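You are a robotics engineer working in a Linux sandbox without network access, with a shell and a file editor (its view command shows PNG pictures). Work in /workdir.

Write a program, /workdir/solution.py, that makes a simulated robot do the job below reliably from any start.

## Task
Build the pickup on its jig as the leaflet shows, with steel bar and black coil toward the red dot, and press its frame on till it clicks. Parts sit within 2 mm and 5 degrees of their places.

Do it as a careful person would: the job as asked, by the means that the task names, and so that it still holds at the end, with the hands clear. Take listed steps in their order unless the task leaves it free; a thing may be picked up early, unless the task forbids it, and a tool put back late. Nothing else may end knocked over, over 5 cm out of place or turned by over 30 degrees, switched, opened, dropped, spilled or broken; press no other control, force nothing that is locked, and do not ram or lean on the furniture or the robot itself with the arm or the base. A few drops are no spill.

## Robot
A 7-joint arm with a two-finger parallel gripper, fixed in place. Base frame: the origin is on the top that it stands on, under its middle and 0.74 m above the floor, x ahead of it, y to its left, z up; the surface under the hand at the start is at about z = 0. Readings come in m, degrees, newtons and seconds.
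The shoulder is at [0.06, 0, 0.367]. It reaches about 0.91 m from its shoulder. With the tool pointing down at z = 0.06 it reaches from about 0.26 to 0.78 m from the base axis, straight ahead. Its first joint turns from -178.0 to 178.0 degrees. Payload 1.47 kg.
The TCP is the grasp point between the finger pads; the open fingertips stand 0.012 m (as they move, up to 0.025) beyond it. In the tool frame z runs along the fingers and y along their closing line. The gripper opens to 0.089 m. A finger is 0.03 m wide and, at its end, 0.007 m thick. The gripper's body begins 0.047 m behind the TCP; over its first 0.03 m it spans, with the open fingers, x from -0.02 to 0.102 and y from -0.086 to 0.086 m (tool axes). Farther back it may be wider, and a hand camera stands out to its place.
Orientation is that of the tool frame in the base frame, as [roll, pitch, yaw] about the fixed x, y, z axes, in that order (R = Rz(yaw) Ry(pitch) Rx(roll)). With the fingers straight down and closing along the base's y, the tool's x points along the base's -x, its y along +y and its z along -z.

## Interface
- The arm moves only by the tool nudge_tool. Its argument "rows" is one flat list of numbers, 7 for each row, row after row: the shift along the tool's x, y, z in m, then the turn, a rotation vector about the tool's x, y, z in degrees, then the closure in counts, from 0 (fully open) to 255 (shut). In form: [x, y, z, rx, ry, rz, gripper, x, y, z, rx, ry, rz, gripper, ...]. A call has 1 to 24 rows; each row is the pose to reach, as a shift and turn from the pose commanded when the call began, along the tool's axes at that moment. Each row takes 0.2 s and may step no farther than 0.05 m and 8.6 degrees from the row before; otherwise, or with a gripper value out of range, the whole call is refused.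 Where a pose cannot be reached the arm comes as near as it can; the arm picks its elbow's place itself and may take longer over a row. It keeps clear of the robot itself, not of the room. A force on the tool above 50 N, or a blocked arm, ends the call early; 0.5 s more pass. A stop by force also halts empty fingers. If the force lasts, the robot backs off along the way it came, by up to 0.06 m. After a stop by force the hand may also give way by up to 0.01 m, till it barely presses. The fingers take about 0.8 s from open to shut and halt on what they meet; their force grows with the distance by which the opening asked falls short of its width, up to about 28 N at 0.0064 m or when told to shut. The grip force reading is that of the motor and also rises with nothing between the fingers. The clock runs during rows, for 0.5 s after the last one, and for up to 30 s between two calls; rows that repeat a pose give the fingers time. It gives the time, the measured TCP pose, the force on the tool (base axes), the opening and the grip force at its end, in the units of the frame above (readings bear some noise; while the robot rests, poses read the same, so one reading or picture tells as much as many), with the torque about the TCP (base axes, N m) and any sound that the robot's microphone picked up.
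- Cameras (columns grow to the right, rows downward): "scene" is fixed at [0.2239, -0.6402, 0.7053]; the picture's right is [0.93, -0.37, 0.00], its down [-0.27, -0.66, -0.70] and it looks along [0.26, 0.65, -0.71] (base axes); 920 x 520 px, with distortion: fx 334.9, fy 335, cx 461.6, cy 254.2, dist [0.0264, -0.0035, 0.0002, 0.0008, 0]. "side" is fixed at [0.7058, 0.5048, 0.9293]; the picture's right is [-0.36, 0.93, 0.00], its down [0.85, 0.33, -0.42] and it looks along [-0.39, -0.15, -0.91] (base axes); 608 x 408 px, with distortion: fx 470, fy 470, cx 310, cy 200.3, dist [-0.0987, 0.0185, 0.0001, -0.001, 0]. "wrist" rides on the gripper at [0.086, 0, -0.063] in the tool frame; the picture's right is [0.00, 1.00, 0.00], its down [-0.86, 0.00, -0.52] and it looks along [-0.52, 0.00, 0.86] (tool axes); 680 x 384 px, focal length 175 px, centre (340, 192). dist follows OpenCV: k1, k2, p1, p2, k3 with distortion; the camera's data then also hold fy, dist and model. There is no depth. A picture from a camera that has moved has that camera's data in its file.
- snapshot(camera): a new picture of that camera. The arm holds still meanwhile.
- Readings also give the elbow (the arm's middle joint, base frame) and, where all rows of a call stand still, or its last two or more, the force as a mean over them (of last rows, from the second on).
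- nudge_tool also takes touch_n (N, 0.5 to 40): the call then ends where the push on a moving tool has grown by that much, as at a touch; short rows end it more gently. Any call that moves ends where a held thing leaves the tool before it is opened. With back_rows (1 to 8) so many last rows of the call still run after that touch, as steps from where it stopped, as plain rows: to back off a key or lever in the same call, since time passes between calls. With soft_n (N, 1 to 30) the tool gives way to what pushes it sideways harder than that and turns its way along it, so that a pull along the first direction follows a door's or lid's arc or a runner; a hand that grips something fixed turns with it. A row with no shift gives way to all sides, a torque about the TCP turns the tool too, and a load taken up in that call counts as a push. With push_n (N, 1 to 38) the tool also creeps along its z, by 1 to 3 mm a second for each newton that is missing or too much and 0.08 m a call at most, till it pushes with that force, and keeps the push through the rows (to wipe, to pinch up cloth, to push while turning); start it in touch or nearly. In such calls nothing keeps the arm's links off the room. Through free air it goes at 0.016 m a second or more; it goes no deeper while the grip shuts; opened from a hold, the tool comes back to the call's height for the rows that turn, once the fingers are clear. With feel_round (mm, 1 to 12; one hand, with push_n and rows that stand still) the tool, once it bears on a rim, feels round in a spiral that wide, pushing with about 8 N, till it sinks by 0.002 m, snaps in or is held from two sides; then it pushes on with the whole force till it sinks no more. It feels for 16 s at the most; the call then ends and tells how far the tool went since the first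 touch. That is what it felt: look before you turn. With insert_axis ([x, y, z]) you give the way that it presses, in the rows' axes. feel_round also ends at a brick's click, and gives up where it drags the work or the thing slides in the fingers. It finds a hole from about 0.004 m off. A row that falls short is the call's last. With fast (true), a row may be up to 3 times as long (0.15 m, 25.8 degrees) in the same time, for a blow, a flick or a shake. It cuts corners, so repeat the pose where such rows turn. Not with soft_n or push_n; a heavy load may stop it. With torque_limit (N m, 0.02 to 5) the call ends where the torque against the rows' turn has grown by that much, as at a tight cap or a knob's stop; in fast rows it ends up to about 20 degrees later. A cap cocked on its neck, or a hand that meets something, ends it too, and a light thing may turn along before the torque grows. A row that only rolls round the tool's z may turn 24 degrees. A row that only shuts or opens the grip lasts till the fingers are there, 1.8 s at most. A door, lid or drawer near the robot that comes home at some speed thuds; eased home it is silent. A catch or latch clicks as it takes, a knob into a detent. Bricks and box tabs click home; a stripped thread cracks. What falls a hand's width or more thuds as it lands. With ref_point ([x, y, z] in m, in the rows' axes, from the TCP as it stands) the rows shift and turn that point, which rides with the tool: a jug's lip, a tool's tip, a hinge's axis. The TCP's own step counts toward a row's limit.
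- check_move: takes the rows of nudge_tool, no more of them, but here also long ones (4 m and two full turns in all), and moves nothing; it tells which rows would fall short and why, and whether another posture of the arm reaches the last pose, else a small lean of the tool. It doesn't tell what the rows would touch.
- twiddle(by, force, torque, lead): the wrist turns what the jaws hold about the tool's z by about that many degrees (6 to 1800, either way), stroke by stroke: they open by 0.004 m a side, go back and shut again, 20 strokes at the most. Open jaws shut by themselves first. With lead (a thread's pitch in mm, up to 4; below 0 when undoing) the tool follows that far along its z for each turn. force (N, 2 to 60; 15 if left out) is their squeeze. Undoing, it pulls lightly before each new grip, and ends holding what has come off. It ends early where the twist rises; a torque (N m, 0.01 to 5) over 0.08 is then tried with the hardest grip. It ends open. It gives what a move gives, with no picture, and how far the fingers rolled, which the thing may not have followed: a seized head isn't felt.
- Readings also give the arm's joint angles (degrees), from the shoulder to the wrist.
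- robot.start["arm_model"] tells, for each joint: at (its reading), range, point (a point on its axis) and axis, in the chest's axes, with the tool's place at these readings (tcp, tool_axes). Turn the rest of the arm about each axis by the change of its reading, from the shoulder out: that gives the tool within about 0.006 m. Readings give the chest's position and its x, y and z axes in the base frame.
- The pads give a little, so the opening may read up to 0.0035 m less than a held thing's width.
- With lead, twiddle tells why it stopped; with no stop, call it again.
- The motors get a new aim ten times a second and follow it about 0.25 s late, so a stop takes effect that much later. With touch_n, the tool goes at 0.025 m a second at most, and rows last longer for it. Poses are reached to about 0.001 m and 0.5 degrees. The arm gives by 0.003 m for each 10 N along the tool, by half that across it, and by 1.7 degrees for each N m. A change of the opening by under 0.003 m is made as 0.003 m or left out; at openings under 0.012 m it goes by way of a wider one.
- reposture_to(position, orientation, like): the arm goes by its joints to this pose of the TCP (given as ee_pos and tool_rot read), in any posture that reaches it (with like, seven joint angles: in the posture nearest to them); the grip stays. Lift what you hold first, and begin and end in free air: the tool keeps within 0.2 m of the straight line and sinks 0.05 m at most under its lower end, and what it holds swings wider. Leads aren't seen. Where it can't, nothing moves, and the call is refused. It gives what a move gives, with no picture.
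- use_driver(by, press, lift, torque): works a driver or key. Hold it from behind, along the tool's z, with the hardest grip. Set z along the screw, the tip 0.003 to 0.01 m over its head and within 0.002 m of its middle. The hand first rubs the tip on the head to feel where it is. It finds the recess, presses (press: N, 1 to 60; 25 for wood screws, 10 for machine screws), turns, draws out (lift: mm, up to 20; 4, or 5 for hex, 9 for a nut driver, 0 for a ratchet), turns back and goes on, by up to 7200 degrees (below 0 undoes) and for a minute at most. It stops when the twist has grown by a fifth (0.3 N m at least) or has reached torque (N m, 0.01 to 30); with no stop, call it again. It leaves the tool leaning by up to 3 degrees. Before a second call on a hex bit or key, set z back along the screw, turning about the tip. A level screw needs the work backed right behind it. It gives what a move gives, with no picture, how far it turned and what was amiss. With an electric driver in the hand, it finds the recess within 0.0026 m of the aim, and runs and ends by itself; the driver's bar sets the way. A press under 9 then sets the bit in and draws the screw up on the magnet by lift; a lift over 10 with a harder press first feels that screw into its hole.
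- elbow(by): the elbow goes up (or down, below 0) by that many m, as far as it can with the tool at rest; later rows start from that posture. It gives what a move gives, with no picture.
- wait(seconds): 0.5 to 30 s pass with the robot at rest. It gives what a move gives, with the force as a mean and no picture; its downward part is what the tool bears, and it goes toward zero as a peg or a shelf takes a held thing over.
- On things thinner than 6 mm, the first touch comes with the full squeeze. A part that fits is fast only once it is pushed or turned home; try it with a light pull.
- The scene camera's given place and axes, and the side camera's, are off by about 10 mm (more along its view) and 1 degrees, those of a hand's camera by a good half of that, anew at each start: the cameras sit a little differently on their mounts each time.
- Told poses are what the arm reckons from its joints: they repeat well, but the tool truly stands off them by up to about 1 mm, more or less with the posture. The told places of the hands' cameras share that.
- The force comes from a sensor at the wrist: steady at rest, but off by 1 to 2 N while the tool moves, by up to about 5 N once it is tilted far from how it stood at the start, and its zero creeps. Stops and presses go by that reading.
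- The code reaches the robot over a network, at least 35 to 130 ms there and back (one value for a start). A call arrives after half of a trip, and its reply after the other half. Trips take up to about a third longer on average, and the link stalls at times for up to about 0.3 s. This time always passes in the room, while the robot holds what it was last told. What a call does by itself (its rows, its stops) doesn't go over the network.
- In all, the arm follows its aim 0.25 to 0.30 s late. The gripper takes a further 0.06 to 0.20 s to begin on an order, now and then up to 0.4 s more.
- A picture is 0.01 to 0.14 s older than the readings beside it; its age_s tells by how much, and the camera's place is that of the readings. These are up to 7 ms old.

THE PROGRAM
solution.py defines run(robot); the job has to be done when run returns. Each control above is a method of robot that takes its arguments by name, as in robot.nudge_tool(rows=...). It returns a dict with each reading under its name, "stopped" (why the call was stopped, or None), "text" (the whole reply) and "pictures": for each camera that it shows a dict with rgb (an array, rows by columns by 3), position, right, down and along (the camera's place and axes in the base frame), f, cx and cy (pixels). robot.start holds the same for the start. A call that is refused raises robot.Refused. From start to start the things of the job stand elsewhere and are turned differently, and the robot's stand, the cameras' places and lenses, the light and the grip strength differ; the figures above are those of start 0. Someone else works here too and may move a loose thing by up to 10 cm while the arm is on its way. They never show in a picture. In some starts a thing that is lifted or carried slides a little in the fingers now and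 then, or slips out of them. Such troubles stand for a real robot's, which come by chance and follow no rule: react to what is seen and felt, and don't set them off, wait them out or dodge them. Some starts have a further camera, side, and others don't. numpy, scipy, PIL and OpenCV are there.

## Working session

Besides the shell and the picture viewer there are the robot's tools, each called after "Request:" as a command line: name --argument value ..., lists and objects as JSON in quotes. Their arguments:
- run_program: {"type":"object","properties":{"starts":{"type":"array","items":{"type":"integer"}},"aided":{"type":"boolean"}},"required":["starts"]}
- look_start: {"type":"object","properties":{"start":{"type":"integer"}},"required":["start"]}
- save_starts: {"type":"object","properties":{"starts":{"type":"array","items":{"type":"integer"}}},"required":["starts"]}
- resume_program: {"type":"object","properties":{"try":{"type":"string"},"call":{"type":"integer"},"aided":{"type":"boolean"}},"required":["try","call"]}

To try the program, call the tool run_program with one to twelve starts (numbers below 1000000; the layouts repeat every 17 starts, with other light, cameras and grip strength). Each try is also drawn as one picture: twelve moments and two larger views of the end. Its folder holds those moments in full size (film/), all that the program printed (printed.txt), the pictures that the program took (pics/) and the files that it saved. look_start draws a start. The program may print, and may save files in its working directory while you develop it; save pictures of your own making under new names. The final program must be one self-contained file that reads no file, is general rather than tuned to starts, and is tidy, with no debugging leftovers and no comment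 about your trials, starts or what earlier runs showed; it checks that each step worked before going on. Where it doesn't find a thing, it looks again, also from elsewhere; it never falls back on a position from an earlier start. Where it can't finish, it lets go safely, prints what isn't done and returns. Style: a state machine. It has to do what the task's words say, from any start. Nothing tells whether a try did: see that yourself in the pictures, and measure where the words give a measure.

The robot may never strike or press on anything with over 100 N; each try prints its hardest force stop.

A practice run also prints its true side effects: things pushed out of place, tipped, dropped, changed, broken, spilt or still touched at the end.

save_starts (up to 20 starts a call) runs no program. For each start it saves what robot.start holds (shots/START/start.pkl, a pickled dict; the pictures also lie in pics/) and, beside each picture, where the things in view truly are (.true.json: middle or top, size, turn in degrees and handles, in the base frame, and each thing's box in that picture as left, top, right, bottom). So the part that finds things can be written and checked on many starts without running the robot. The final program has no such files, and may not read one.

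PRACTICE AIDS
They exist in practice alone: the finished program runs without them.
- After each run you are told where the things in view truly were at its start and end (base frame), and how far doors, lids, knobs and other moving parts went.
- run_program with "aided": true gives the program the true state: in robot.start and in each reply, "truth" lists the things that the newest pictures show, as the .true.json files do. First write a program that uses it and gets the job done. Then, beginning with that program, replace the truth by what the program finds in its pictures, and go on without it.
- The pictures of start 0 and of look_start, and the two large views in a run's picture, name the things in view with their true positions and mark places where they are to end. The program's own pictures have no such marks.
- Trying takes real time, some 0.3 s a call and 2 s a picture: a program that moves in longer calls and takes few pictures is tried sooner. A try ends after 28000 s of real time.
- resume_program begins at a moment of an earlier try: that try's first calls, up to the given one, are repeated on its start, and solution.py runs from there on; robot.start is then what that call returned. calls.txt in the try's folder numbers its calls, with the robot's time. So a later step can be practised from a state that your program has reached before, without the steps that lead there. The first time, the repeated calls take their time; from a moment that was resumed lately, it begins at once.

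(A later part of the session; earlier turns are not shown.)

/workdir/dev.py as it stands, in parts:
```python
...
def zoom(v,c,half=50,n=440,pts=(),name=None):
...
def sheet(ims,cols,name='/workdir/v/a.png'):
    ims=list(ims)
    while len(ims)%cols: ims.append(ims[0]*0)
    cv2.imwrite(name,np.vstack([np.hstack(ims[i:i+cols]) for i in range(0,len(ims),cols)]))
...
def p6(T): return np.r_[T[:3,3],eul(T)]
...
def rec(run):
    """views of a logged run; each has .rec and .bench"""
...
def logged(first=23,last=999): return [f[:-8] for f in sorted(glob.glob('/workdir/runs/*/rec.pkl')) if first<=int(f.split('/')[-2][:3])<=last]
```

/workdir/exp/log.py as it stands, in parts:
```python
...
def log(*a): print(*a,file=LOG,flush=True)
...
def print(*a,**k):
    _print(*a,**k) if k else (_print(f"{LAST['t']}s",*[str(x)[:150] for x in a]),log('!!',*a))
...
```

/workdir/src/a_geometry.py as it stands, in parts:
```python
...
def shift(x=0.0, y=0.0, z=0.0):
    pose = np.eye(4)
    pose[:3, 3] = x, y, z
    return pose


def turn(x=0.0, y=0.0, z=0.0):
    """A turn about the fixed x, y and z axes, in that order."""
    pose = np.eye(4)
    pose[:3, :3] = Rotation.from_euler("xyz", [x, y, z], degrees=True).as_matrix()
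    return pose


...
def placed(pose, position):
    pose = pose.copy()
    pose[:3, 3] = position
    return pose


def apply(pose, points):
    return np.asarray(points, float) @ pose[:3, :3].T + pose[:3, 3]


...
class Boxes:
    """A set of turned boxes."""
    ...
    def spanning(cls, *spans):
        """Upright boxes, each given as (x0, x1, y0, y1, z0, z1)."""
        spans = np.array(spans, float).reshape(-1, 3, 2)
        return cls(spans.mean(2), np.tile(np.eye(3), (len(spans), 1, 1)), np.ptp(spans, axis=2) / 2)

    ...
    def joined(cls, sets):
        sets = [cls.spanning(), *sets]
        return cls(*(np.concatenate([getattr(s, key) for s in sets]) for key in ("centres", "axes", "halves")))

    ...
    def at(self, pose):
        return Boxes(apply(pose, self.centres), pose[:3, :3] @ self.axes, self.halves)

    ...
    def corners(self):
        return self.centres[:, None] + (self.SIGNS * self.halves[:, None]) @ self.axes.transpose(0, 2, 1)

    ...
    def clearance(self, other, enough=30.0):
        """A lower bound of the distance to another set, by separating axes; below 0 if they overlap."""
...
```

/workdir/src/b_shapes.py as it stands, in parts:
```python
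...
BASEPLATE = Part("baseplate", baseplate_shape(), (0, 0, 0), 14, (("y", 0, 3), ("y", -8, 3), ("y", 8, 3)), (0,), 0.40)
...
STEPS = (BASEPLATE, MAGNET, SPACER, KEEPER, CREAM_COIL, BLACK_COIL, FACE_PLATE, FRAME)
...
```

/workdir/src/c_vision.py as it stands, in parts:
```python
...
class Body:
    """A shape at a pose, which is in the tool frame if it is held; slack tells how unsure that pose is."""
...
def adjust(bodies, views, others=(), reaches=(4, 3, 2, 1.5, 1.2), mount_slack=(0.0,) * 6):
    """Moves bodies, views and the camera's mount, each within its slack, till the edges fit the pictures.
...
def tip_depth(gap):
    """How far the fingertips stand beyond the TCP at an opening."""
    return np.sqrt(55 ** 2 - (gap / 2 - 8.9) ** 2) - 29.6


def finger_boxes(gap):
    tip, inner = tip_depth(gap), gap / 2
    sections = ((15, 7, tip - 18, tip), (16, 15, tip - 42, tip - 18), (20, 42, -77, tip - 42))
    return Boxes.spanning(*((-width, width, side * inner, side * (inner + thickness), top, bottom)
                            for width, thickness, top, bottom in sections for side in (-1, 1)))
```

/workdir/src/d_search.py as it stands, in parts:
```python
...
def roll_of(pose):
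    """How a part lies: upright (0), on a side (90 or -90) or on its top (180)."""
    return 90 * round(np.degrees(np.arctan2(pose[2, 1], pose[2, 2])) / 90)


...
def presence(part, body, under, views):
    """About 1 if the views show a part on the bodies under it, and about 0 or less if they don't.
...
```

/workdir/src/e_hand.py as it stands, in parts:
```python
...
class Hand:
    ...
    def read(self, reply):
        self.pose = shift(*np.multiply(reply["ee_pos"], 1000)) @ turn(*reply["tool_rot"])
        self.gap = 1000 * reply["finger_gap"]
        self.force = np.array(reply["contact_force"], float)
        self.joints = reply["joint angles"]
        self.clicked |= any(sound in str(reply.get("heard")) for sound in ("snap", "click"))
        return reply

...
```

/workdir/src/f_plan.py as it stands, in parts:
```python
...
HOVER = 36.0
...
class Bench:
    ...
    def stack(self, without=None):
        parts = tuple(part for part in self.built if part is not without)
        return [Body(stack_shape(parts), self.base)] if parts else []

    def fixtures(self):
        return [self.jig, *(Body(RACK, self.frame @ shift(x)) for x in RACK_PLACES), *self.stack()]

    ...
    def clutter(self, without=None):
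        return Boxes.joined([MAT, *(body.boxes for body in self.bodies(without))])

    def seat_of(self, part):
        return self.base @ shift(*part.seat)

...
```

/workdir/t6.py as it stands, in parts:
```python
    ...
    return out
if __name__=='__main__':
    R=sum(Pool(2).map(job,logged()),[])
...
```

```bash
cd /workdir && mkdir -p bak/c7a && cp src/*.py bak/c7a/
cut -c1-230 runs/034_start69/log.txt | head -150
```

```text
[0.0s c0 v0] look_out  q [  15    6   21  119   -3   55 -142]
   unwind [  15    6   21  119   -3   55 -142] 
   unwound [  0 -53   0 152   0  57   0] 0.0
[8.0s c6 v1] calibrate baseplate q [  0 -53   0 152   0  57   0]
   share [95]
   share [95]
[62.4s c48 v13] survey baseplate q [  39   16  -40  130   17   39 -104]
   presence baseplate -1.0
   found baseplate:[-88, -153, 1, -3, 0, 34] magnet:[-96, 29, 0, 0, 0, -100] spacer:[199, 85, 15, 8, -17, 131] steel bar:[-40, 67, 1, 9, 0, 2] cream coil:[16, -100, 0, 0, 0, 111] black coil:[241, -71, -1, -2, 0, 109] face plate:[1
[62.4s c48 v13] inspect baseplate q [  39   16  -40  130   17   39 -104]
   unwind [  27    8  -50  161   32   33 -174] 
   unwound [  13   -8  -31  108    3   96 -156] 1.0
   examine 0.65 [ -88.1 -152.2    0.2    0.    -0.1   34.4]
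   plan (array([ 100., -210.,    0.,   -0.,    0.,   -0.]), 42, 4.5, array([  5.3,   0. ,  29.6, 180. ,  12. ,   0. ]), 'tilt', 12)
[99.9s c66 v16] take baseplate q [ -3   2  -7 166 -18  29 167]
   share [82]
   gap 42.2 [-0.3  0.1  0.4]
[128.6s c87 v17] relay baseplate q [ 13  10 -24 170 -26  10 -20]
   stop stopped in row 12: the force on the tool changed by as much  [ 455.9 -113.4   29.5] [-0.4  0.   0.5]
[138.8s c93 v17] inspect baseplate q [  1  28 -15 130   7  35 -19]
   examine 0.8 [ 100.8 -210.3    0.     1.4    0.     0.5]
   plan (True, 42, 4.0, array([  0. ,   0. ,  27.1, 180. ,   0. ,   0. ]), 'tilt', 0)
[152.5s c104 v20] take baseplate q [ 26  27 -36 136  38  26 118]
   share [83]
   gap 42.2 [-0.5 -0.1  0.3]
[183.5s c128 v21] approach baseplate q [ -7  26  -7 140  12  15 -26]
[183.5s c128 v21] insert baseplate q [ -7  26  -7 140  12  15 -26]
   in hand 1.03 [-0.1 -0.   0.2] [0.4 0.  0. ] base [ 0. -0.  0.]
   stop stopped in row 10: the force on the tool changed by as much  [350.1  97.2  52.1] [-0.3 -0.4  0.7]
   insert [ 0.1  0.  -0.5] [-0.3 -0.4  0.7]
[205.3s c146 v22] check baseplate q [ 32   6 -12 162   3  12  17]
   presence baseplate 1.03
   seated? baseplate True [ 0.5  0.1  0.  -0.3  0.2 -0.1]
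[211.5s c152 v24] inspect magnet q [ 38   7  -7 163   4  10  87]
   examine 0.5 [-95.5  29.3  -1.9   1.8   0.6 -99.6]
   plan (array([ 100., -210.,    0.,   -0.,    0.,    0.]), 10, 2.2, array([-20.6,   0. ,  29.8, 180. , -12. ,   0. ]), 'tilt', 12)
[231.6s c165 v27] take magnet q [  44    5  -15  166    9    9 -160]
   share [70]
   stop stopped in row 6: the force on the tool changed by as much a [257.8 146.1  37.2] [-0.5  0.   0.5]
!! Setback in 'take': the fingers met something on their way to the magnet
[254.5s c178 v28] recover magnet q [ 44   8  -7 165 -23  18 160]
[260.4s c182 v28] survey magnet q [ 45 -10  -4 165 -14  35 152]
   unwind [ 88 -16 -83 159 -37  28 -80] 
   unwound [ 14 -21   0 123   0  78 -24] 1.0
   presence baseplate 0.78
   presence magnet 0.01
   found magnet:[-96, 29, 0, 4, 1, 81] spacer:[198, 84, 16, 23, -14, 130] steel bar:[-40, 66, 1, 3, 1, 2] cream coil:[16, -100, 1, 2, 0, 111] black coil:[239, -71, 0, -2, 0, 109] face plate:[170, -89, 17, 1, 3, -1] frame:[-158, 78
[318.7s c229 v40] inspect magnet q [ 18  14 -20 130   8  38 -98]
   examine 0.52 [-94.9  29.2  -1.4   7.7   1.2 -99.5]
   plan (array([ 100., -210.,   -0.,    0.,    0.,   -0.]), 10, 2.2, array([-20.6,   0. ,  29.8, 180. , -12. ,   0. ]), 'tilt', 12)
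[346.4s c242 v43] take magnet q [ 19   4  20 164 -28  29 165]
   share [69]
   stop stopped in row 6: the force on the tool changed by as much a [257.3 146.2  37.5] [-0.4  0.1  0.4]
!! Setback in 'take': the fingers met something on their way to the magnet
[367.8s c261 v44] recover magnet q [ 28   8   8 164 -29  19 165]
[373.6s c265 v44] survey magnet q [ 30 -10  12 165 -10  34 150]
   unwind [ 71  -7 -62 161 -16  24 -95] 
   unwound [ 14 -21   0 123   0  78 -24] 1.0
   presence baseplate 0.82
   presence magnet 0.01
   found magnet:[-96, 29, 0, -1, 0, -99] spacer:[198, 84, 16, 17, -16, 130] steel bar:[-40, 66, 0, -4, -2, -178] cream coil:[16, -100, 0, 0, 0, 110] black coil:[239, -71, 0, 0, 1, 108] face plate:[170, -89, 16, 0, 4, -1] frame:[-1
[438.1s c313 v56] inspect magnet q [ 16  13 -17 130   6  38 -95]
   examine 0.49 [-96.1  29.7  -1.   -2.8  -0.3 -99.9]
   plan (array([ 100., -210.,    0.,   -0.,    0.,    0.]), 10, 2.2, array([-20.6,   0. ,  29.8, 180. , -12. ,   0. ]), 'tilt', 12)
[466.0s c325 v59] take magnet q [ 17   4  22 163 -28  30 165]
   share [79]
   stop stopped in row 6: the force on the tool passed its limit at  [256.9 145.4  37.2] [-0.5  0.2  0.3]
!! Setback in 'take': the fingers met something on their way to the magnet
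[485.8s c342 v60] recover magnet q [ 26   8  10 164 -31  19 166]
[490.3s c345 v60] survey magnet q [ 28 -10  14 165  -9  34 149]
   unwind [ 64  -6 -55 161 -14  23 -96] 
   unwound [ 14 -21   0 123   0  78 -24] 0.0
   presence baseplate 0.82
   presence magnet 0.05
   found magnet:[-96, 29, 0, -2, 0, -99] spacer:[199, 84, 15, -13, 16, -50] steel bar:[-40, 66, 0, -2, 0, -179] cream coil:[16, -100, 0, 1, -1, 110] black coil:[240, -71, 0, 0, 1, 108] face plate:[170, -90, 16, 0, -1, 1] frame:[-1
[556.0s c399 v72] inspect magnet q [ 15  13 -17 130   6  38 -96]
   examine 0.5 [-95.6  29.3  -0.8   2.3   0.9 -99.5]
   plan (array([ 100., -210.,    0.,    0.,    0.,    0.]), 10, 2.2, array([-20.6,   0. ,  29.8, 180. , -12. ,   0. ]), 'tilt', 12)
[584.6s c412 v75] take magnet q [ 17   4  21 163 -28  29 165]
   share [82]
   stop stopped in row 6: the force on the tool changed by as much a [257.4 146.4  37.2] [-0.5  0.6  1.2]
!! Setback in 'take': the fingers met something on their way to the magnet
[607.0s c432 v76] recover magnet q [ 28   8   8 164 -30  19 165]
[611.8s c435 v76] survey magnet q [ 30 -10  12 165  -9  34 149]
   unwind [ 70  -7 -61 160 -15  24 -96] 
   unwound [ 14 -21   0 123   0  78 -24] 1.0
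   presence baseplate 0.86
   presence magnet 0.03
   found magnet:[-97, 29, 0, 12, -1, 80] spacer:[198, 84, 15, -15, 15, -51] steel bar:[-40, 67, 0, 4, 1, 1] cream coil:[16, -100, 0, 0, 0, 111] black coil:[239, -71, 0, -1, 0, -71] face plate:[170, -90, 16, -2, 0, 0] frame:[-158, 
[674.1s c484 v88] inspect magnet q [ 15  13 -16 130   6  38 -96]
   examine 0.53 [-95.4  29.3  -0.6  -4.9   0.9  80. ]
   plan (array([ 100., -210.,    0.,   -0.,    0.,    0.]), 58, 4.5, array([ -0. ,   1.1,  25.5, 180. , -12. ,  90. ]), 'tilt', 12)
[702.4s c497 v91] take magnet q [ 16   4  22 163 -28  30 165]
   share [82]
   gap 58.1 [-0.6  0.7  3.3]
[734.1s c518 v92] relay magnet q [  16   13   15  166   23   12 -162]
   stop stopped in row 11: the force on the tool changed by as much  [ 450.3 -111.5   25.9] [-0.1  0.3  0.7]
[745.7s c524 v92] inspect magnet q [ -11   25   -7  136   34   27 -138]
   examine 0.7 [ 100.3 -209.7    0.2   -0.2   -0.   180. ]
   plan (True, 10, 4.0, array([  0. ,   0. ,  27.3, 180. ,   0. ,   0. ]), 'tilt', 0)
[760.6s c536 v95] take magnet q [ 33  24 -40 143  41  23  17]
   unwind [ 33  24 -40 143  41  23  16] 
   unwound [-16 -21   0 123   0  78 -16] 0.0
   share [80]
   gap 10.0 [-0.1  0.1  0.7]
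[791.0s c560 v96] approach magnet q [-15  26  -1 141   1  14 -17]
   presence baseplate 0.98
[795.9s c564 v97] insert magnet q [ 12  -2  12 172   5  10  19]
   in hand 0.88 [-0.1  0.2  0.1] [ 0.3  0.5 -0.1] base [ 0.5  0.1 -0.1]
   stop stopped in row 14: the force on the tool changed by as much  [351.5  97.   65.8] [-0.2 -0.2  1. ]
   insert [ 1.2 -0.4  2.1] [-0.2 -0.2  1. ]
   in hand 0.87 [-0. -0. -0.] [ 0.1 -0.3 -0. ] base [ 0.5  0.1 -0.1]
   insert [ 0.4 -0.2 -0.4] [-1.6 -0.4  5. ]
[833.9s c596 v99] check magnet q [  9   4   9 162  -4  15  22]
   presence magnet 1.22
   seated? magnet True [ 0.4 -0.6  0.2 -0.9  0.4  0. ]
[839.9s c602 v101] inspect spacer q [ 16   5  12 163  -6  12  94]
   examine 0.78 [198.1  84.1  15.6 -18.6  16.7 -49.9]
   plan (array([ 100., -210.,    0.,   -0.,    0.,    0.]), 7.5, 4.5, array([  0. ,   0. ,  26.5, 180. ,   0. ,   0. ]), 'tilt', 25)
[855.7s c614 v104] take spacer q [-19  41  37 115 -40  38 -56]
   share [96]
   gap 7.0 [-0.1  0.1  0.4]
[886.2s c636 v105] relay spacer q [ 7 55 13 80 -4 70 66]
   stop stopped in row 12: the force on the tool changed by as much  [ 450.9 -113.5   26.9] [-0.2  0.1  1.3]
[897.7s c642 v105] inspect spacer q [-33  24  13 141 -19  17  -3]
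   examine 0.7 [ 100.9 -210.8    0.1    5.7    0.2  179.9]
   plan (True, 58, 4.0, array([ -0. ,  12. ,  22.9, 180. ,   0. ,  90. ]), 'tilt', 0)
[912.1s c654 v108] take spacer q [ -58   28   36  135  -37   27 -131]
   share [91]
   gap 58.1 [ 0.  -0.3  1. ]
[942.1s c676 v109] approach spacer q [-16  27  -1 140   1  13  72]
   presence magnet 0.88
[950.4s c681 v110] insert spacer q [-38   8  43 163 -27  13 -58]
   in hand 1.16 [-0.1  0.2  1.7] [ 0.6  0.1 -0.1] base [ 0.5  0.  -0.2]
   stop stopped in row 15: the force on the tool changed by as much  [350.9 119.6  64.8] [-4.9  0.1 18.4]
   insert [0.8 1.  3.8] [-4.9  0.1 18.4]
!! Setback in 'insert': the fingers aren't holding the spacer
[970.2s c698 v111] recover spacer q [-16  16  29 156 -45  13 -33]
   stop stopped in row 2: the force on the tool changed by as much a [ 451.2 -103.4   39.9] [-0.4 -0.5  2.6]
[983.9s c707 v111] survey spacer q [-57  14  40 143 -18  28 -92]
   unwind [-63 -19  97 158  44  27  75] 
   unwound [ -2 -21   1 123   0  79  88] 0.0
   presence magnet 0.95
   presence spacer 0.09
   found spacer:[106, -245, 7, 122, 2, -178] steel bar:[-40, 67, 0, -5, 1, -179] cream coil:[16, -100, 0, 0, 1, 111] black coil:[240, -71, 0, 1, 0, -71] face plate:[169, -89, 16, -1, 1, 0] frame:[-158, 80, 17, 2, 1, -56]
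[1046.7s c759 v123] inspect spacer q [  36   16  -37  130   15   39 -103]
   unwind [ 31  33 -46 134  49  32 -55] 
   unwound [-22 -21   1 123   0  78  58] 0.0
   examine -0.16 [ 106.3 -244.7    5.8  113.4    2.1 -177.8]
!! Setback in 'inspect': the spacer isn't where it was
```

```bash
cd /workdir && grep -n -B14 -A14 "passed its limit" runs/034_start62/log.txt | cut -c1-230 | head -60; grep -c "unwind " runs/034*/log.txt; grep -h "unwound" runs/034*/log.txt | awk '{print $NF}' | sort | uniq -c; grep "SHORT\|blocked\|cramped" runs/034*/log.txt | cut -c1-200
```

```text
134-[673.9s c552 v72] approach face plate q [-20  44  16 104 -20  34 -81]
135-   presence black coil 2.39
136-   presence cream coil 1.7
137-[678.0s c556 v73] insert face plate q [-24  18  20 144 -18  19 -78]
138-   in hand 1.44 [0.2 0.3 2.2] [ 0.5  0.4 -0.2] base [ 0.7  0.5 -0.2]
139-   insert [0.2 1.1 0.3] [-0.9  0.3  5.9]
140-[698.2s c574 v74] check face plate q [-19  15  24 145 -16  22 -71]
141-   presence face plate 0.03
142-[702.9s c580 v76] inspect face plate q [-28  16  24 143 -16  24 -90]
143-   presence face plate -0.02
144-   examine 0.58 [  8.4 -44.   20.3   0.1   0.    5.7]
145-   plan (True, 68, 4.0, array([ -0. ,   0. ,  19.3, 180. ,   0. ,  90. ]), 'tilt', 0)
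146-[715.3s c589 v79] take face plate q [ 17  13 -10 146   6  22 121]
147-   share [95]
148:   stop stopped in row 1: the force on the tool passed its limit at  [459.9   2.5  48.1] [ 0.3 -0.1  0. ]
149:!! Setback in 'take': stopped in row 1: the force on the tool passed its limit at 50 N (the readings are from after the stop); the commanded pose is now the measured one
150-[742.6s c610 v80] recover face plate q [-20  26  16 141 -27  16 -75]
151-[749.9s c615 v80] survey face plate q [-30  11  29 143 -12  27 -87]
152-   presence black coil 1.98
153-   presence cream coil 1.51
154-   presence face plate -0.38
155-   found face plate:[10, -44, 20, -1, 0, 6] frame:[-67, 82, 0, 0, 0, -167]
156-[806.0s c661 v92] inspect face plate q [  20   33  -30  104   21   49 -110]
157-   unwind [ 59  27 -49 144  50  26   6] 
158-   unwound [ -1 -21   0 122   0  79 119] 1.0
159-   examine 0.57 [  9.9 -44.   20.3  -0.1  -0.    5.6]
160-   plan (True, 68, 4.0, array([ -0. ,   0. ,  19.3, 180. ,   0. ,  90. ]), 'tilt', 0)
161-[832.1s c677 v95] take face plate q [ -1  18   0 144  -1  18 120]
162-   share [94]
163-   gap 67.6 [0.1 0.1 0.1]
runs/034_start62/log.txt:7
runs/034_start63/log.txt:7
runs/034_start64/log.txt:11
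runs/034_start65/log.txt:8
runs/034_start66/log.txt:12
runs/034_start67/log.txt:3
runs/034_start68/log.txt:2
runs/034_start69/log.txt:12
runs/034_start70/log.txt:5
runs/034_start72/log.txt:10
runs/034_start73/log.txt:7
runs/034_start77/log.txt:4
     50 0.0
     38 1.0
```

View /workdir/runs/034_start69/film.png

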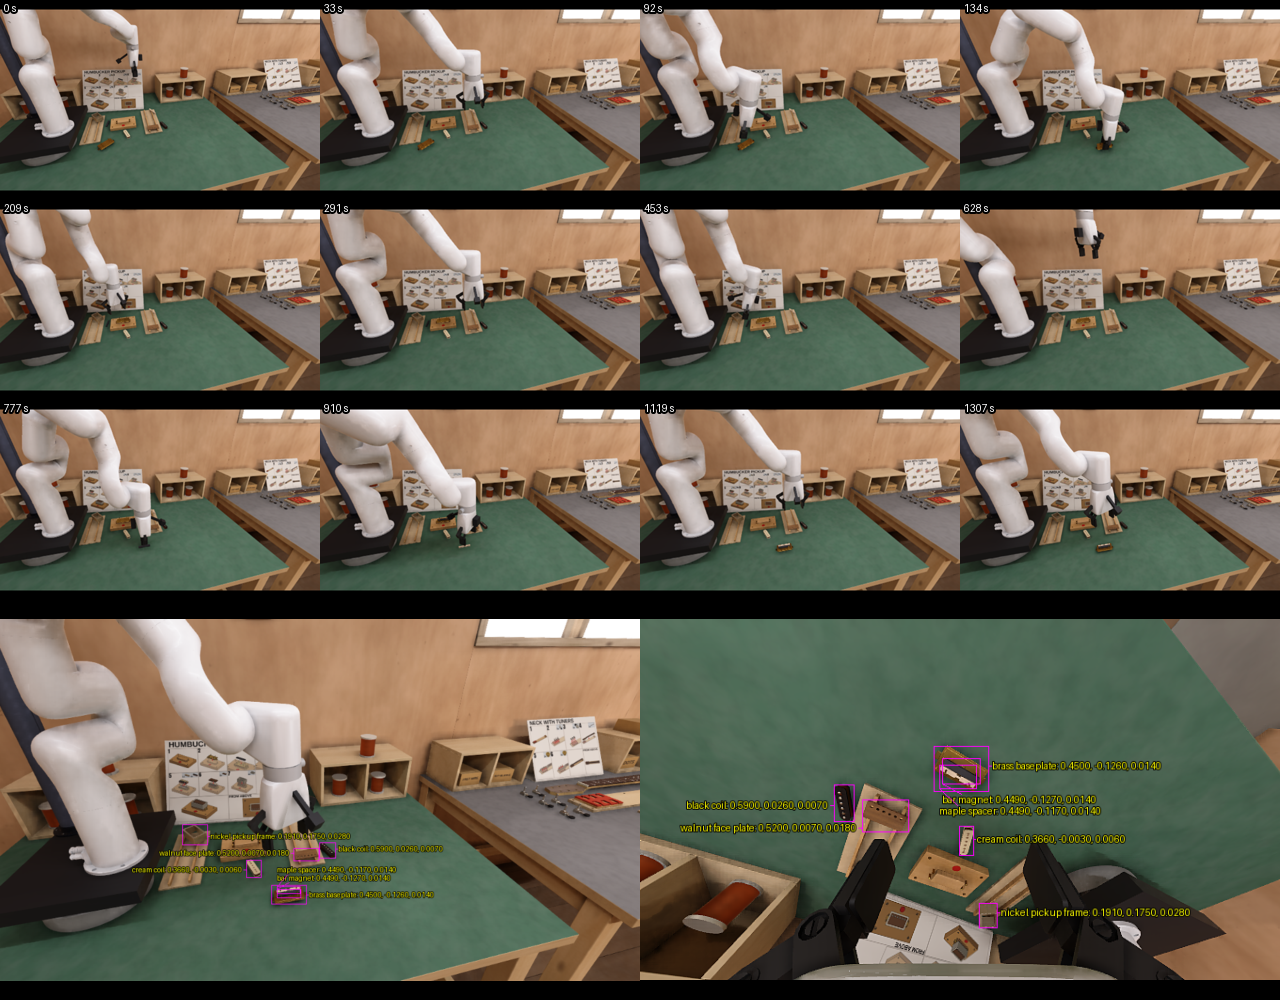

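```bash
cd /workdir && export OMP_NUM_THREADS=1 && sed -n '693,700p' runs/034_start69/calls.txt | cut -c1-260; echo; sed -n '604,614p' runs/034_start62/calls.txt | cut -c1-260; cat > t7.py <<'E'
from dev import *
V=rec('034_start62'); W=rec('034_start69')
ims=[]
for n in (72,73,74,75,79,80):
    v=V[n]; b=v.bench; ims.append(zoom(v,apply(b.frame,(0,-15,40)),75,400))
for n in (27,110):
    v=W[n]; b=v.bench; ims.append(zoom(v,apply(b.frame,(-96,40,5) if n==27 else (0,5,40)),60,400))
sheet(ims,4)
v=W[27]; b=v.bench
for z in (37.2,33,30):
    T=placed(v.told,(*v.told[:2,3],z))
    fb=finger_boxes(14.4).at(T)
    print(z,[ [round(fb[k:k+1].clearance(x.boxes,30),1) for k in range(6)] for x in b.fixtures()[:2]])
print(p6(inv(b.frame)@v.told), v.gap)
E
python3 t7.py
```

```text
693 962.2 s nudge_tool
694 963.2 s wait
695 964.3 s wait
696 968.0 s nudge_tool
697 969.1 s wait
698 970.2 s wait
699 971.3 s wait
700 974.4 s nudge_tool

604 734.8 s nudge_tool
605 735.9 s wait
606 736.9 s wait
607 738.7 s nudge_tool
608 739.8 s wait
609 740.8 s wait
610 742.6 s nudge_tool
611 743.6 s wait
612 744.7 s wait
613 745.9 s nudge_tool
614 748.3 s nudge_tool
37.2 [[np.float64(3.2), np.float64(24.6), np.float64(8.4), np.float64(24.6), np.float64(26.7), 30], [30, np.float64(13.6), 30, np.float64(20.8), 30, 30]]
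33 [[np.float64(3.2), np.float64(24.6), np.float64(4.3), np.float64(24.6), np.float64(22.6), np.float64(29.4)], [30, np.float64(11.1), 30, np.float64(16.6), 30, np.float64(29.4)]]
30 [[np.float64(3.2), np.float64(24.6), np.float64(1.4), np.float64(24.6), np.float64(19.6), np.float64(26.5)], [30, np.float64(9.9), 30, np.float64(14.4), 30, np.float64(26.4)]]
[-92.72  49.2   66.3  179.7  -11.9  -99.46] 13.700000000000001
```

View /workdir/v/a.png

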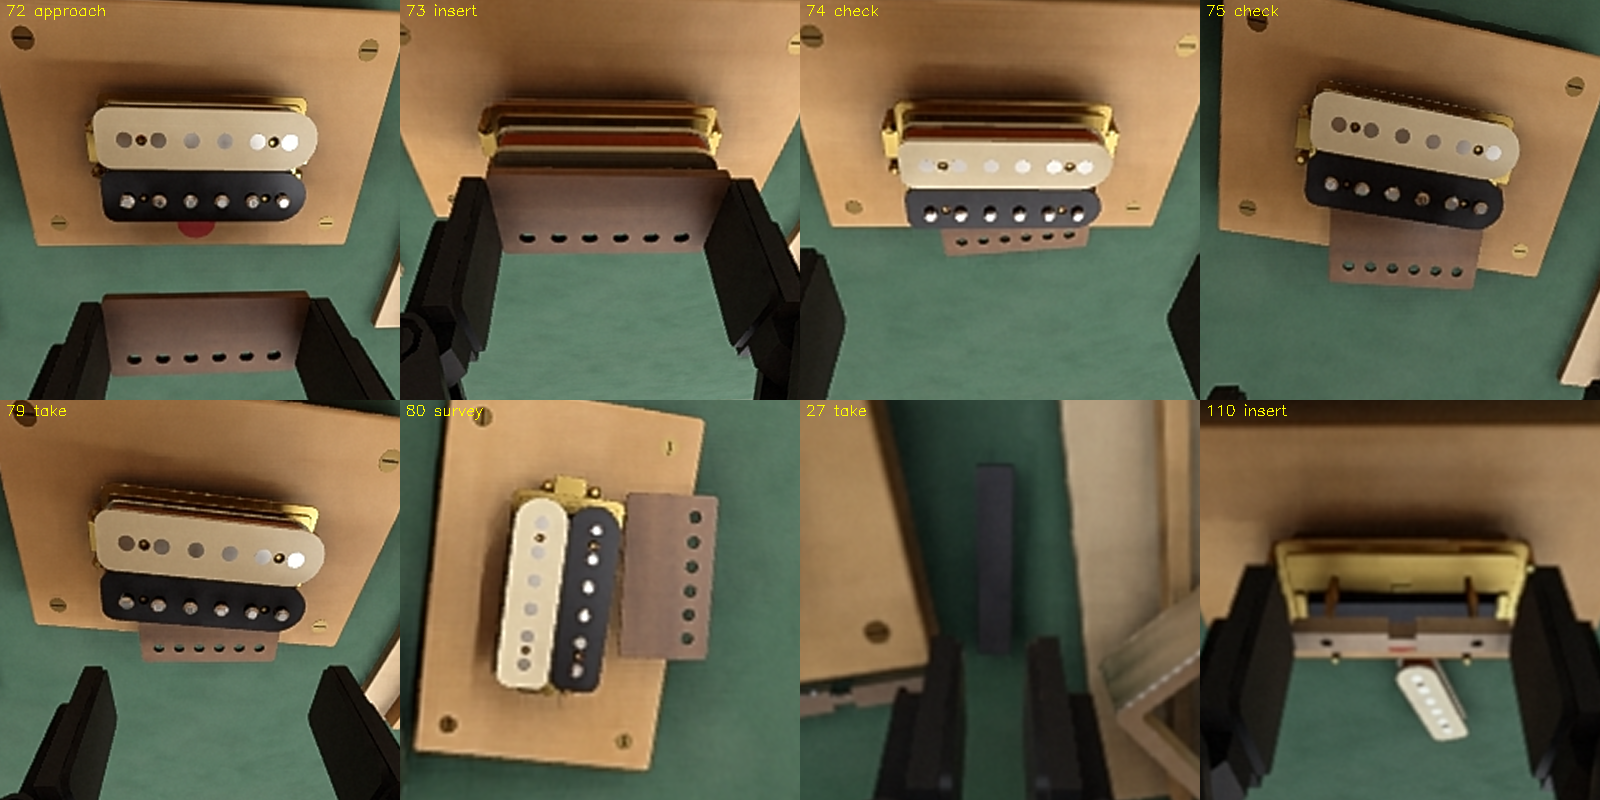

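```bash
cd /workdir && export OMP_NUM_THREADS=1 && cat > t8.py <<'E'
from dev import *
import re
from multiprocessing import Pool
def taper(gap,t0,slope):
    a=np.degrees(np.arctan(slope)); out=[]
    for side in (0,180):
        out.append(Boxes.spanning((-15,15,-6,0,-46,0)).at(turn(z=side)@shift(0,gap/2+t0,tip_depth(gap))@turn(x=a)))
    return Boxes.joined(out)
def job(d):
    V=rec(d); L=open(d+'/log.txt').read(); out=[]
    for m in re.finditer(r'\[[\d.]+s c\d+ v(\d+)\] take ([a-z ]+?) q[^\n]*\n((?:[ !][^\n]*\n)*)',L):
        n=int(m.group(1)); 
        if n>=len(V) or V[n].rec['state']!='take' or 'moved' in m.group(3): continue
        v=V[n]; b=v.bench; p=[p for p in STEPS if p.name==m.group(2)][0]; P=b.loose[p].pose
        T=shift(*-HOVER*(P@turn(x=-roll_of(P)))[:3,2])@v.told; cl=b.clutter(without=p)[1:]
        c=[round(finger_boxes(v.gap).at(T).clearance(cl,9),1)]+[round(taper(v.gap,6.5,s).at(T).clearance(cl,9),1) for s in (.25,.44)]
        if c[2]<1.5 or 'met some' in m.group(3): out.append(f"{d[-11:]} v{n} {p.name} {[float(x) for x in c]} {'MET' if 'met some' in m.group(3) else ''} {'stop' if 'stop' in m.group(3) else ''}")
    return out
if __name__=='__main__':
    print(taper(14,6.5,.44).corners()[0].round(1), tip_depth(14))
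    with Pool(2) as P:
        for o in P.map(job,[d for d in logged(22) if os.path.exists(d+'/log.txt')]): 
            for l in o: print(l)
E
python3 t8.py
```

```text
[[-15.   26.5 -19.2]
 [-15.    8.   23. ]
 [-15.   32.  -16.7]
 [-15.   13.5  25.4]
 [ 15.   26.5 -19.2]
 [ 15.    8.   23. ]
 [ 15.   32.  -16.7]
 [ 15.   13.5  25.4]] 25.367172021125477
022_start35 v56 cream coil [2.1, 3.0, 0.3]  
022_start35 v63 black coil [0.9, 0.9, 0.9]  
022_start38 v37 steel bar [1.5, -0.1, -1.6]  
022_start41 v72 cream coil [1.3, 0.1, -1.0]  
023_start35 v42 spacer [1.1, 1.1, 1.1]  
023_start35 v79 cream coil [2.0, 3.4, 0.6]  
023_start39 v27 magnet [0.4, 0.5, 0.5]  
024_start35 v60 cream coil [2.3, 3.0, 0.3]  
024_start35 v68 black coil [0.3, 0.3, 0.3]  
024_start37 v31 spacer [1.4, 1.4, 1.4]  
024_start37 v47 cream coil [1.6, 1.4, 1.4]  
024_start39 v49 steel bar [0.9, 1.2, 1.1]  
024_start40 v27 magnet [1.1, 1.4, 1.4]  
024_start44 v27 magnet [0.9, 1.1, 1.3]  
024_start44 v39 spacer [1.7, 1.0, 0.1]  
024_start44 v51 steel bar [1.9, 0.5, -1.8]  
024_start44 v63 cream coil [1.6, -1.1, -3.4]  
026_start47 v39 steel bar [1.3, 1.4, 1.4]  
026_start49 v25 magnet [1.0, 0.9, -1.2]  
026_start50 v16 baseplate [1.2, 1.3, 1.3]  
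026_start52 v39 spacer [1.3, 1.3, 1.3]  
026_start52 v59 cream coil [2.5, 3.1, 0.4]  
026_start52 v67 black coil [0.9, 0.9, 0.9]  
026_start54 v47 spacer [1.3, 1.3, 1.4]  
026_start56 v16 baseplate [1.2, 1.2, 1.2]  
026_start59 v31 spacer [1.2, 1.2, 1.2]  
026_start61 v39 spacer [2.2, 1.6, 0.8]  
026_start61 v52 steel bar [1.9, 0.6, -1.7]  
026_start61 v64 cream coil [2.2, -0.5, -2.7]  
034_start62 v103 frame [1.3, -0.0, -1.3]  
034_start64 v39 steel bar [1.0, 1.0, 1.0]  
034_start66 v25 magnet [1.6, 1.3, -1.4]  
034_start67 v74 cream coil [0.7, 0.7, 0.7]  
034_start69 v27 magnet [1.7, 0.0, -2.8] MET stop
034_start69 v43 magnet [1.1, -0.6, -3.5] MET stop
034_start69 v59 magnet [1.0, -0.6, -3.5] MET stop
034_start69 v75 magnet [0.8, -0.7, -3.6] MET stop
034_start72 v41 steel bar [0.8, -1.1, -2.7]  
034_start73 v39 spacer [1.4, 1.4, 1.4]  
034_start73 v49 steel bar [1.1, 1.4, 1.4]  
```

```bash
cd /workdir && export OMP_NUM_THREADS=1 && cat > t9.py <<'E'
from dev import *
from multiprocessing import Pool
import collections
def pres(b,views):
    part=BASEPLATE
    body, under = Body(part.shape, b.seat_of(part), (1, 1, 1, 2, 1, 1)), [b.jig, *b.stack(without=part)]
    adjust([body, b.jig], views, under[1:], reaches=(3, 2, 1.5, 1.2))
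    return presence(part, body, under, views)
def job(d):
    V=rec(d); out=[]; n=0
    while n<len(V):
        v=V[n]; st=v.rec['state']
        if st=='approach' and len(v.bench.built)>1: out.append((st,len(v.bench.built),round(pres(v.bench,[v]),2),d[-2:]))
        if st=='survey' and V[n-1].rec['state']!='survey' and n+3<len(V) and len(v.bench.built)>1: out.append((st,len(v.bench.built),round(pres(v.bench,V[n+1:n+4]),2),d[-2:]))
        n+=1
    # empty jig with a believed stack
    b=V[16].bench
    if b and not b.built:
        for k in (2,4,6,7):
            b.built=list(STEPS[:k]); out.append(('empty',k,round(pres(b,V[2:5]),2),d[-2:]))
    return out
if __name__=='__main__':
    D=collections.defaultdict(list)
    with Pool(2) as P:
        for o in P.map(job,logged(26,26)+logged(34,34)):
            for st,k,p,s in o: D[st,k].append((float(p),s))
    for k in sorted(D): x=sorted(D[k]); print(k,len(x),x[:5],x[-2:])
E
python3 t9.py
```

```text
('approach', 2) 24 [(0.800000011920929, '63'), (0.8199999928474426, '72'), (0.8899999856948853, '67'), (0.9100000262260437, '62'), (0.9300000071525574, '69')] [(1.2200000286102295, '49'), (1.2999999523162842, '46')]
('approach', 3) 24 [(0.75, '68'), (0.8899999856948853, '56'), (0.9200000166893005, '72'), (0.9300000071525574, '52'), (0.9599999785423279, '64')] [(1.1200000047683716, '47'), (1.1799999475479126, '61')]
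('approach', 4) 22 [(0.7400000095367432, '72'), (0.7699999809265137, '68'), (0.8399999737739563, '59'), (0.8399999737739563, '67'), (0.8700000047683716, '47')] [(1.1399999856948853, '70'), (1.2000000476837158, '62')]
('approach', 5) 22 [(0.6200000047683716, '72'), (0.6800000071525574, '66'), (0.7099999785423279, '63'), (0.75, '62'), (0.7599999904632568, '47')] [(1.2899999618530273, '46'), (1.309999942779541, '73')]
('approach', 6) 23 [(0.6700000166893005, '65'), (0.6899999976158142, '68'), (0.7599999904632568, '62'), (0.7699999809265137, '67'), (0.800000011920929, '61')] [(1.0700000524520874, '60'), (1.159999966621399, '58')]
('approach', 7) 22 [(0.8899999856948853, '58'), (0.9100000262260437, '64'), (0.9100000262260437, '65'), (0.9200000166893005, '50'), (0.949999988079071, '46')] [(1.190000057220459, '62'), (1.2599999904632568, '61')]
('empty', 2) 24 [(0.09000000357627869, '77'), (0.10999999940395355, '60'), (0.11999999731779099, '64'), (0.14000000059604645, '52'), (0.14000000059604645, '54')] [(0.3700000047683716, '59'), (0.4000000059604645, '47')]
('empty', 4) 24 [(0.09000000357627869, '64'), (0.09000000357627869, '77'), (0.11999999731779099, '60'), (0.12999999523162842, '58'), (0.14000000059604645, '52')] [(0.3400000035762787, '59'), (0.4000000059604645, '47')]
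('empty', 6) 24 [(0.03999999910593033, '54'), (0.10000000149011612, '60'), (0.10999999940395355, '63'), (0.10999999940395355, '64'), (0.11999999731779099, '77')] [(0.5699999928474426, '46'), (0.7400000095367432, '47')]
('empty', 7) 24 [(0.029999999329447746, '54'), (0.09000000357627869, '63'), (0.10000000149011612, '60'), (0.1599999964237213, '64'), (0.1599999964237213, '77')] [(0.6499999761581421, '46'), (0.8399999737739563, '47')]
('survey', 2) 5 [(0.20999999344348907, '69'), (0.2199999988079071, '69'), (0.23000000417232513, '69'), (0.8999999761581421, '49'), (0.949999988079071, '59')] [(0.8999999761581421, '49'), (0.949999988079071, '59')]
('survey', 3) 3 [(0.8299999833106995, '56'), (0.9599999785423279, '66'), (0.9700000286102295, '60')] [(0.9599999785423279, '66'), (0.9700000286102295, '60')]
('survey', 5) 4 [(0.8600000143051147, '63'), (0.8999999761581421, '59'), (0.9200000166893005, '64'), (0.9399999976158142, '64')] [(0.9200000166893005, '64'), (0.9399999976158142, '64')]
('survey', 6) 1 [(0.8999999761581421, '62')] [(0.8999999761581421, '62')]
('survey', 7) 3 [(0.8500000238418579, '56'), (0.9300000071525574, '66'), (1.0, '64')] [(0.9300000071525574, '66'), (1.0, '64')]
('survey', 8) 1 [(1.0, '48')] [(1.0, '48')]
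```

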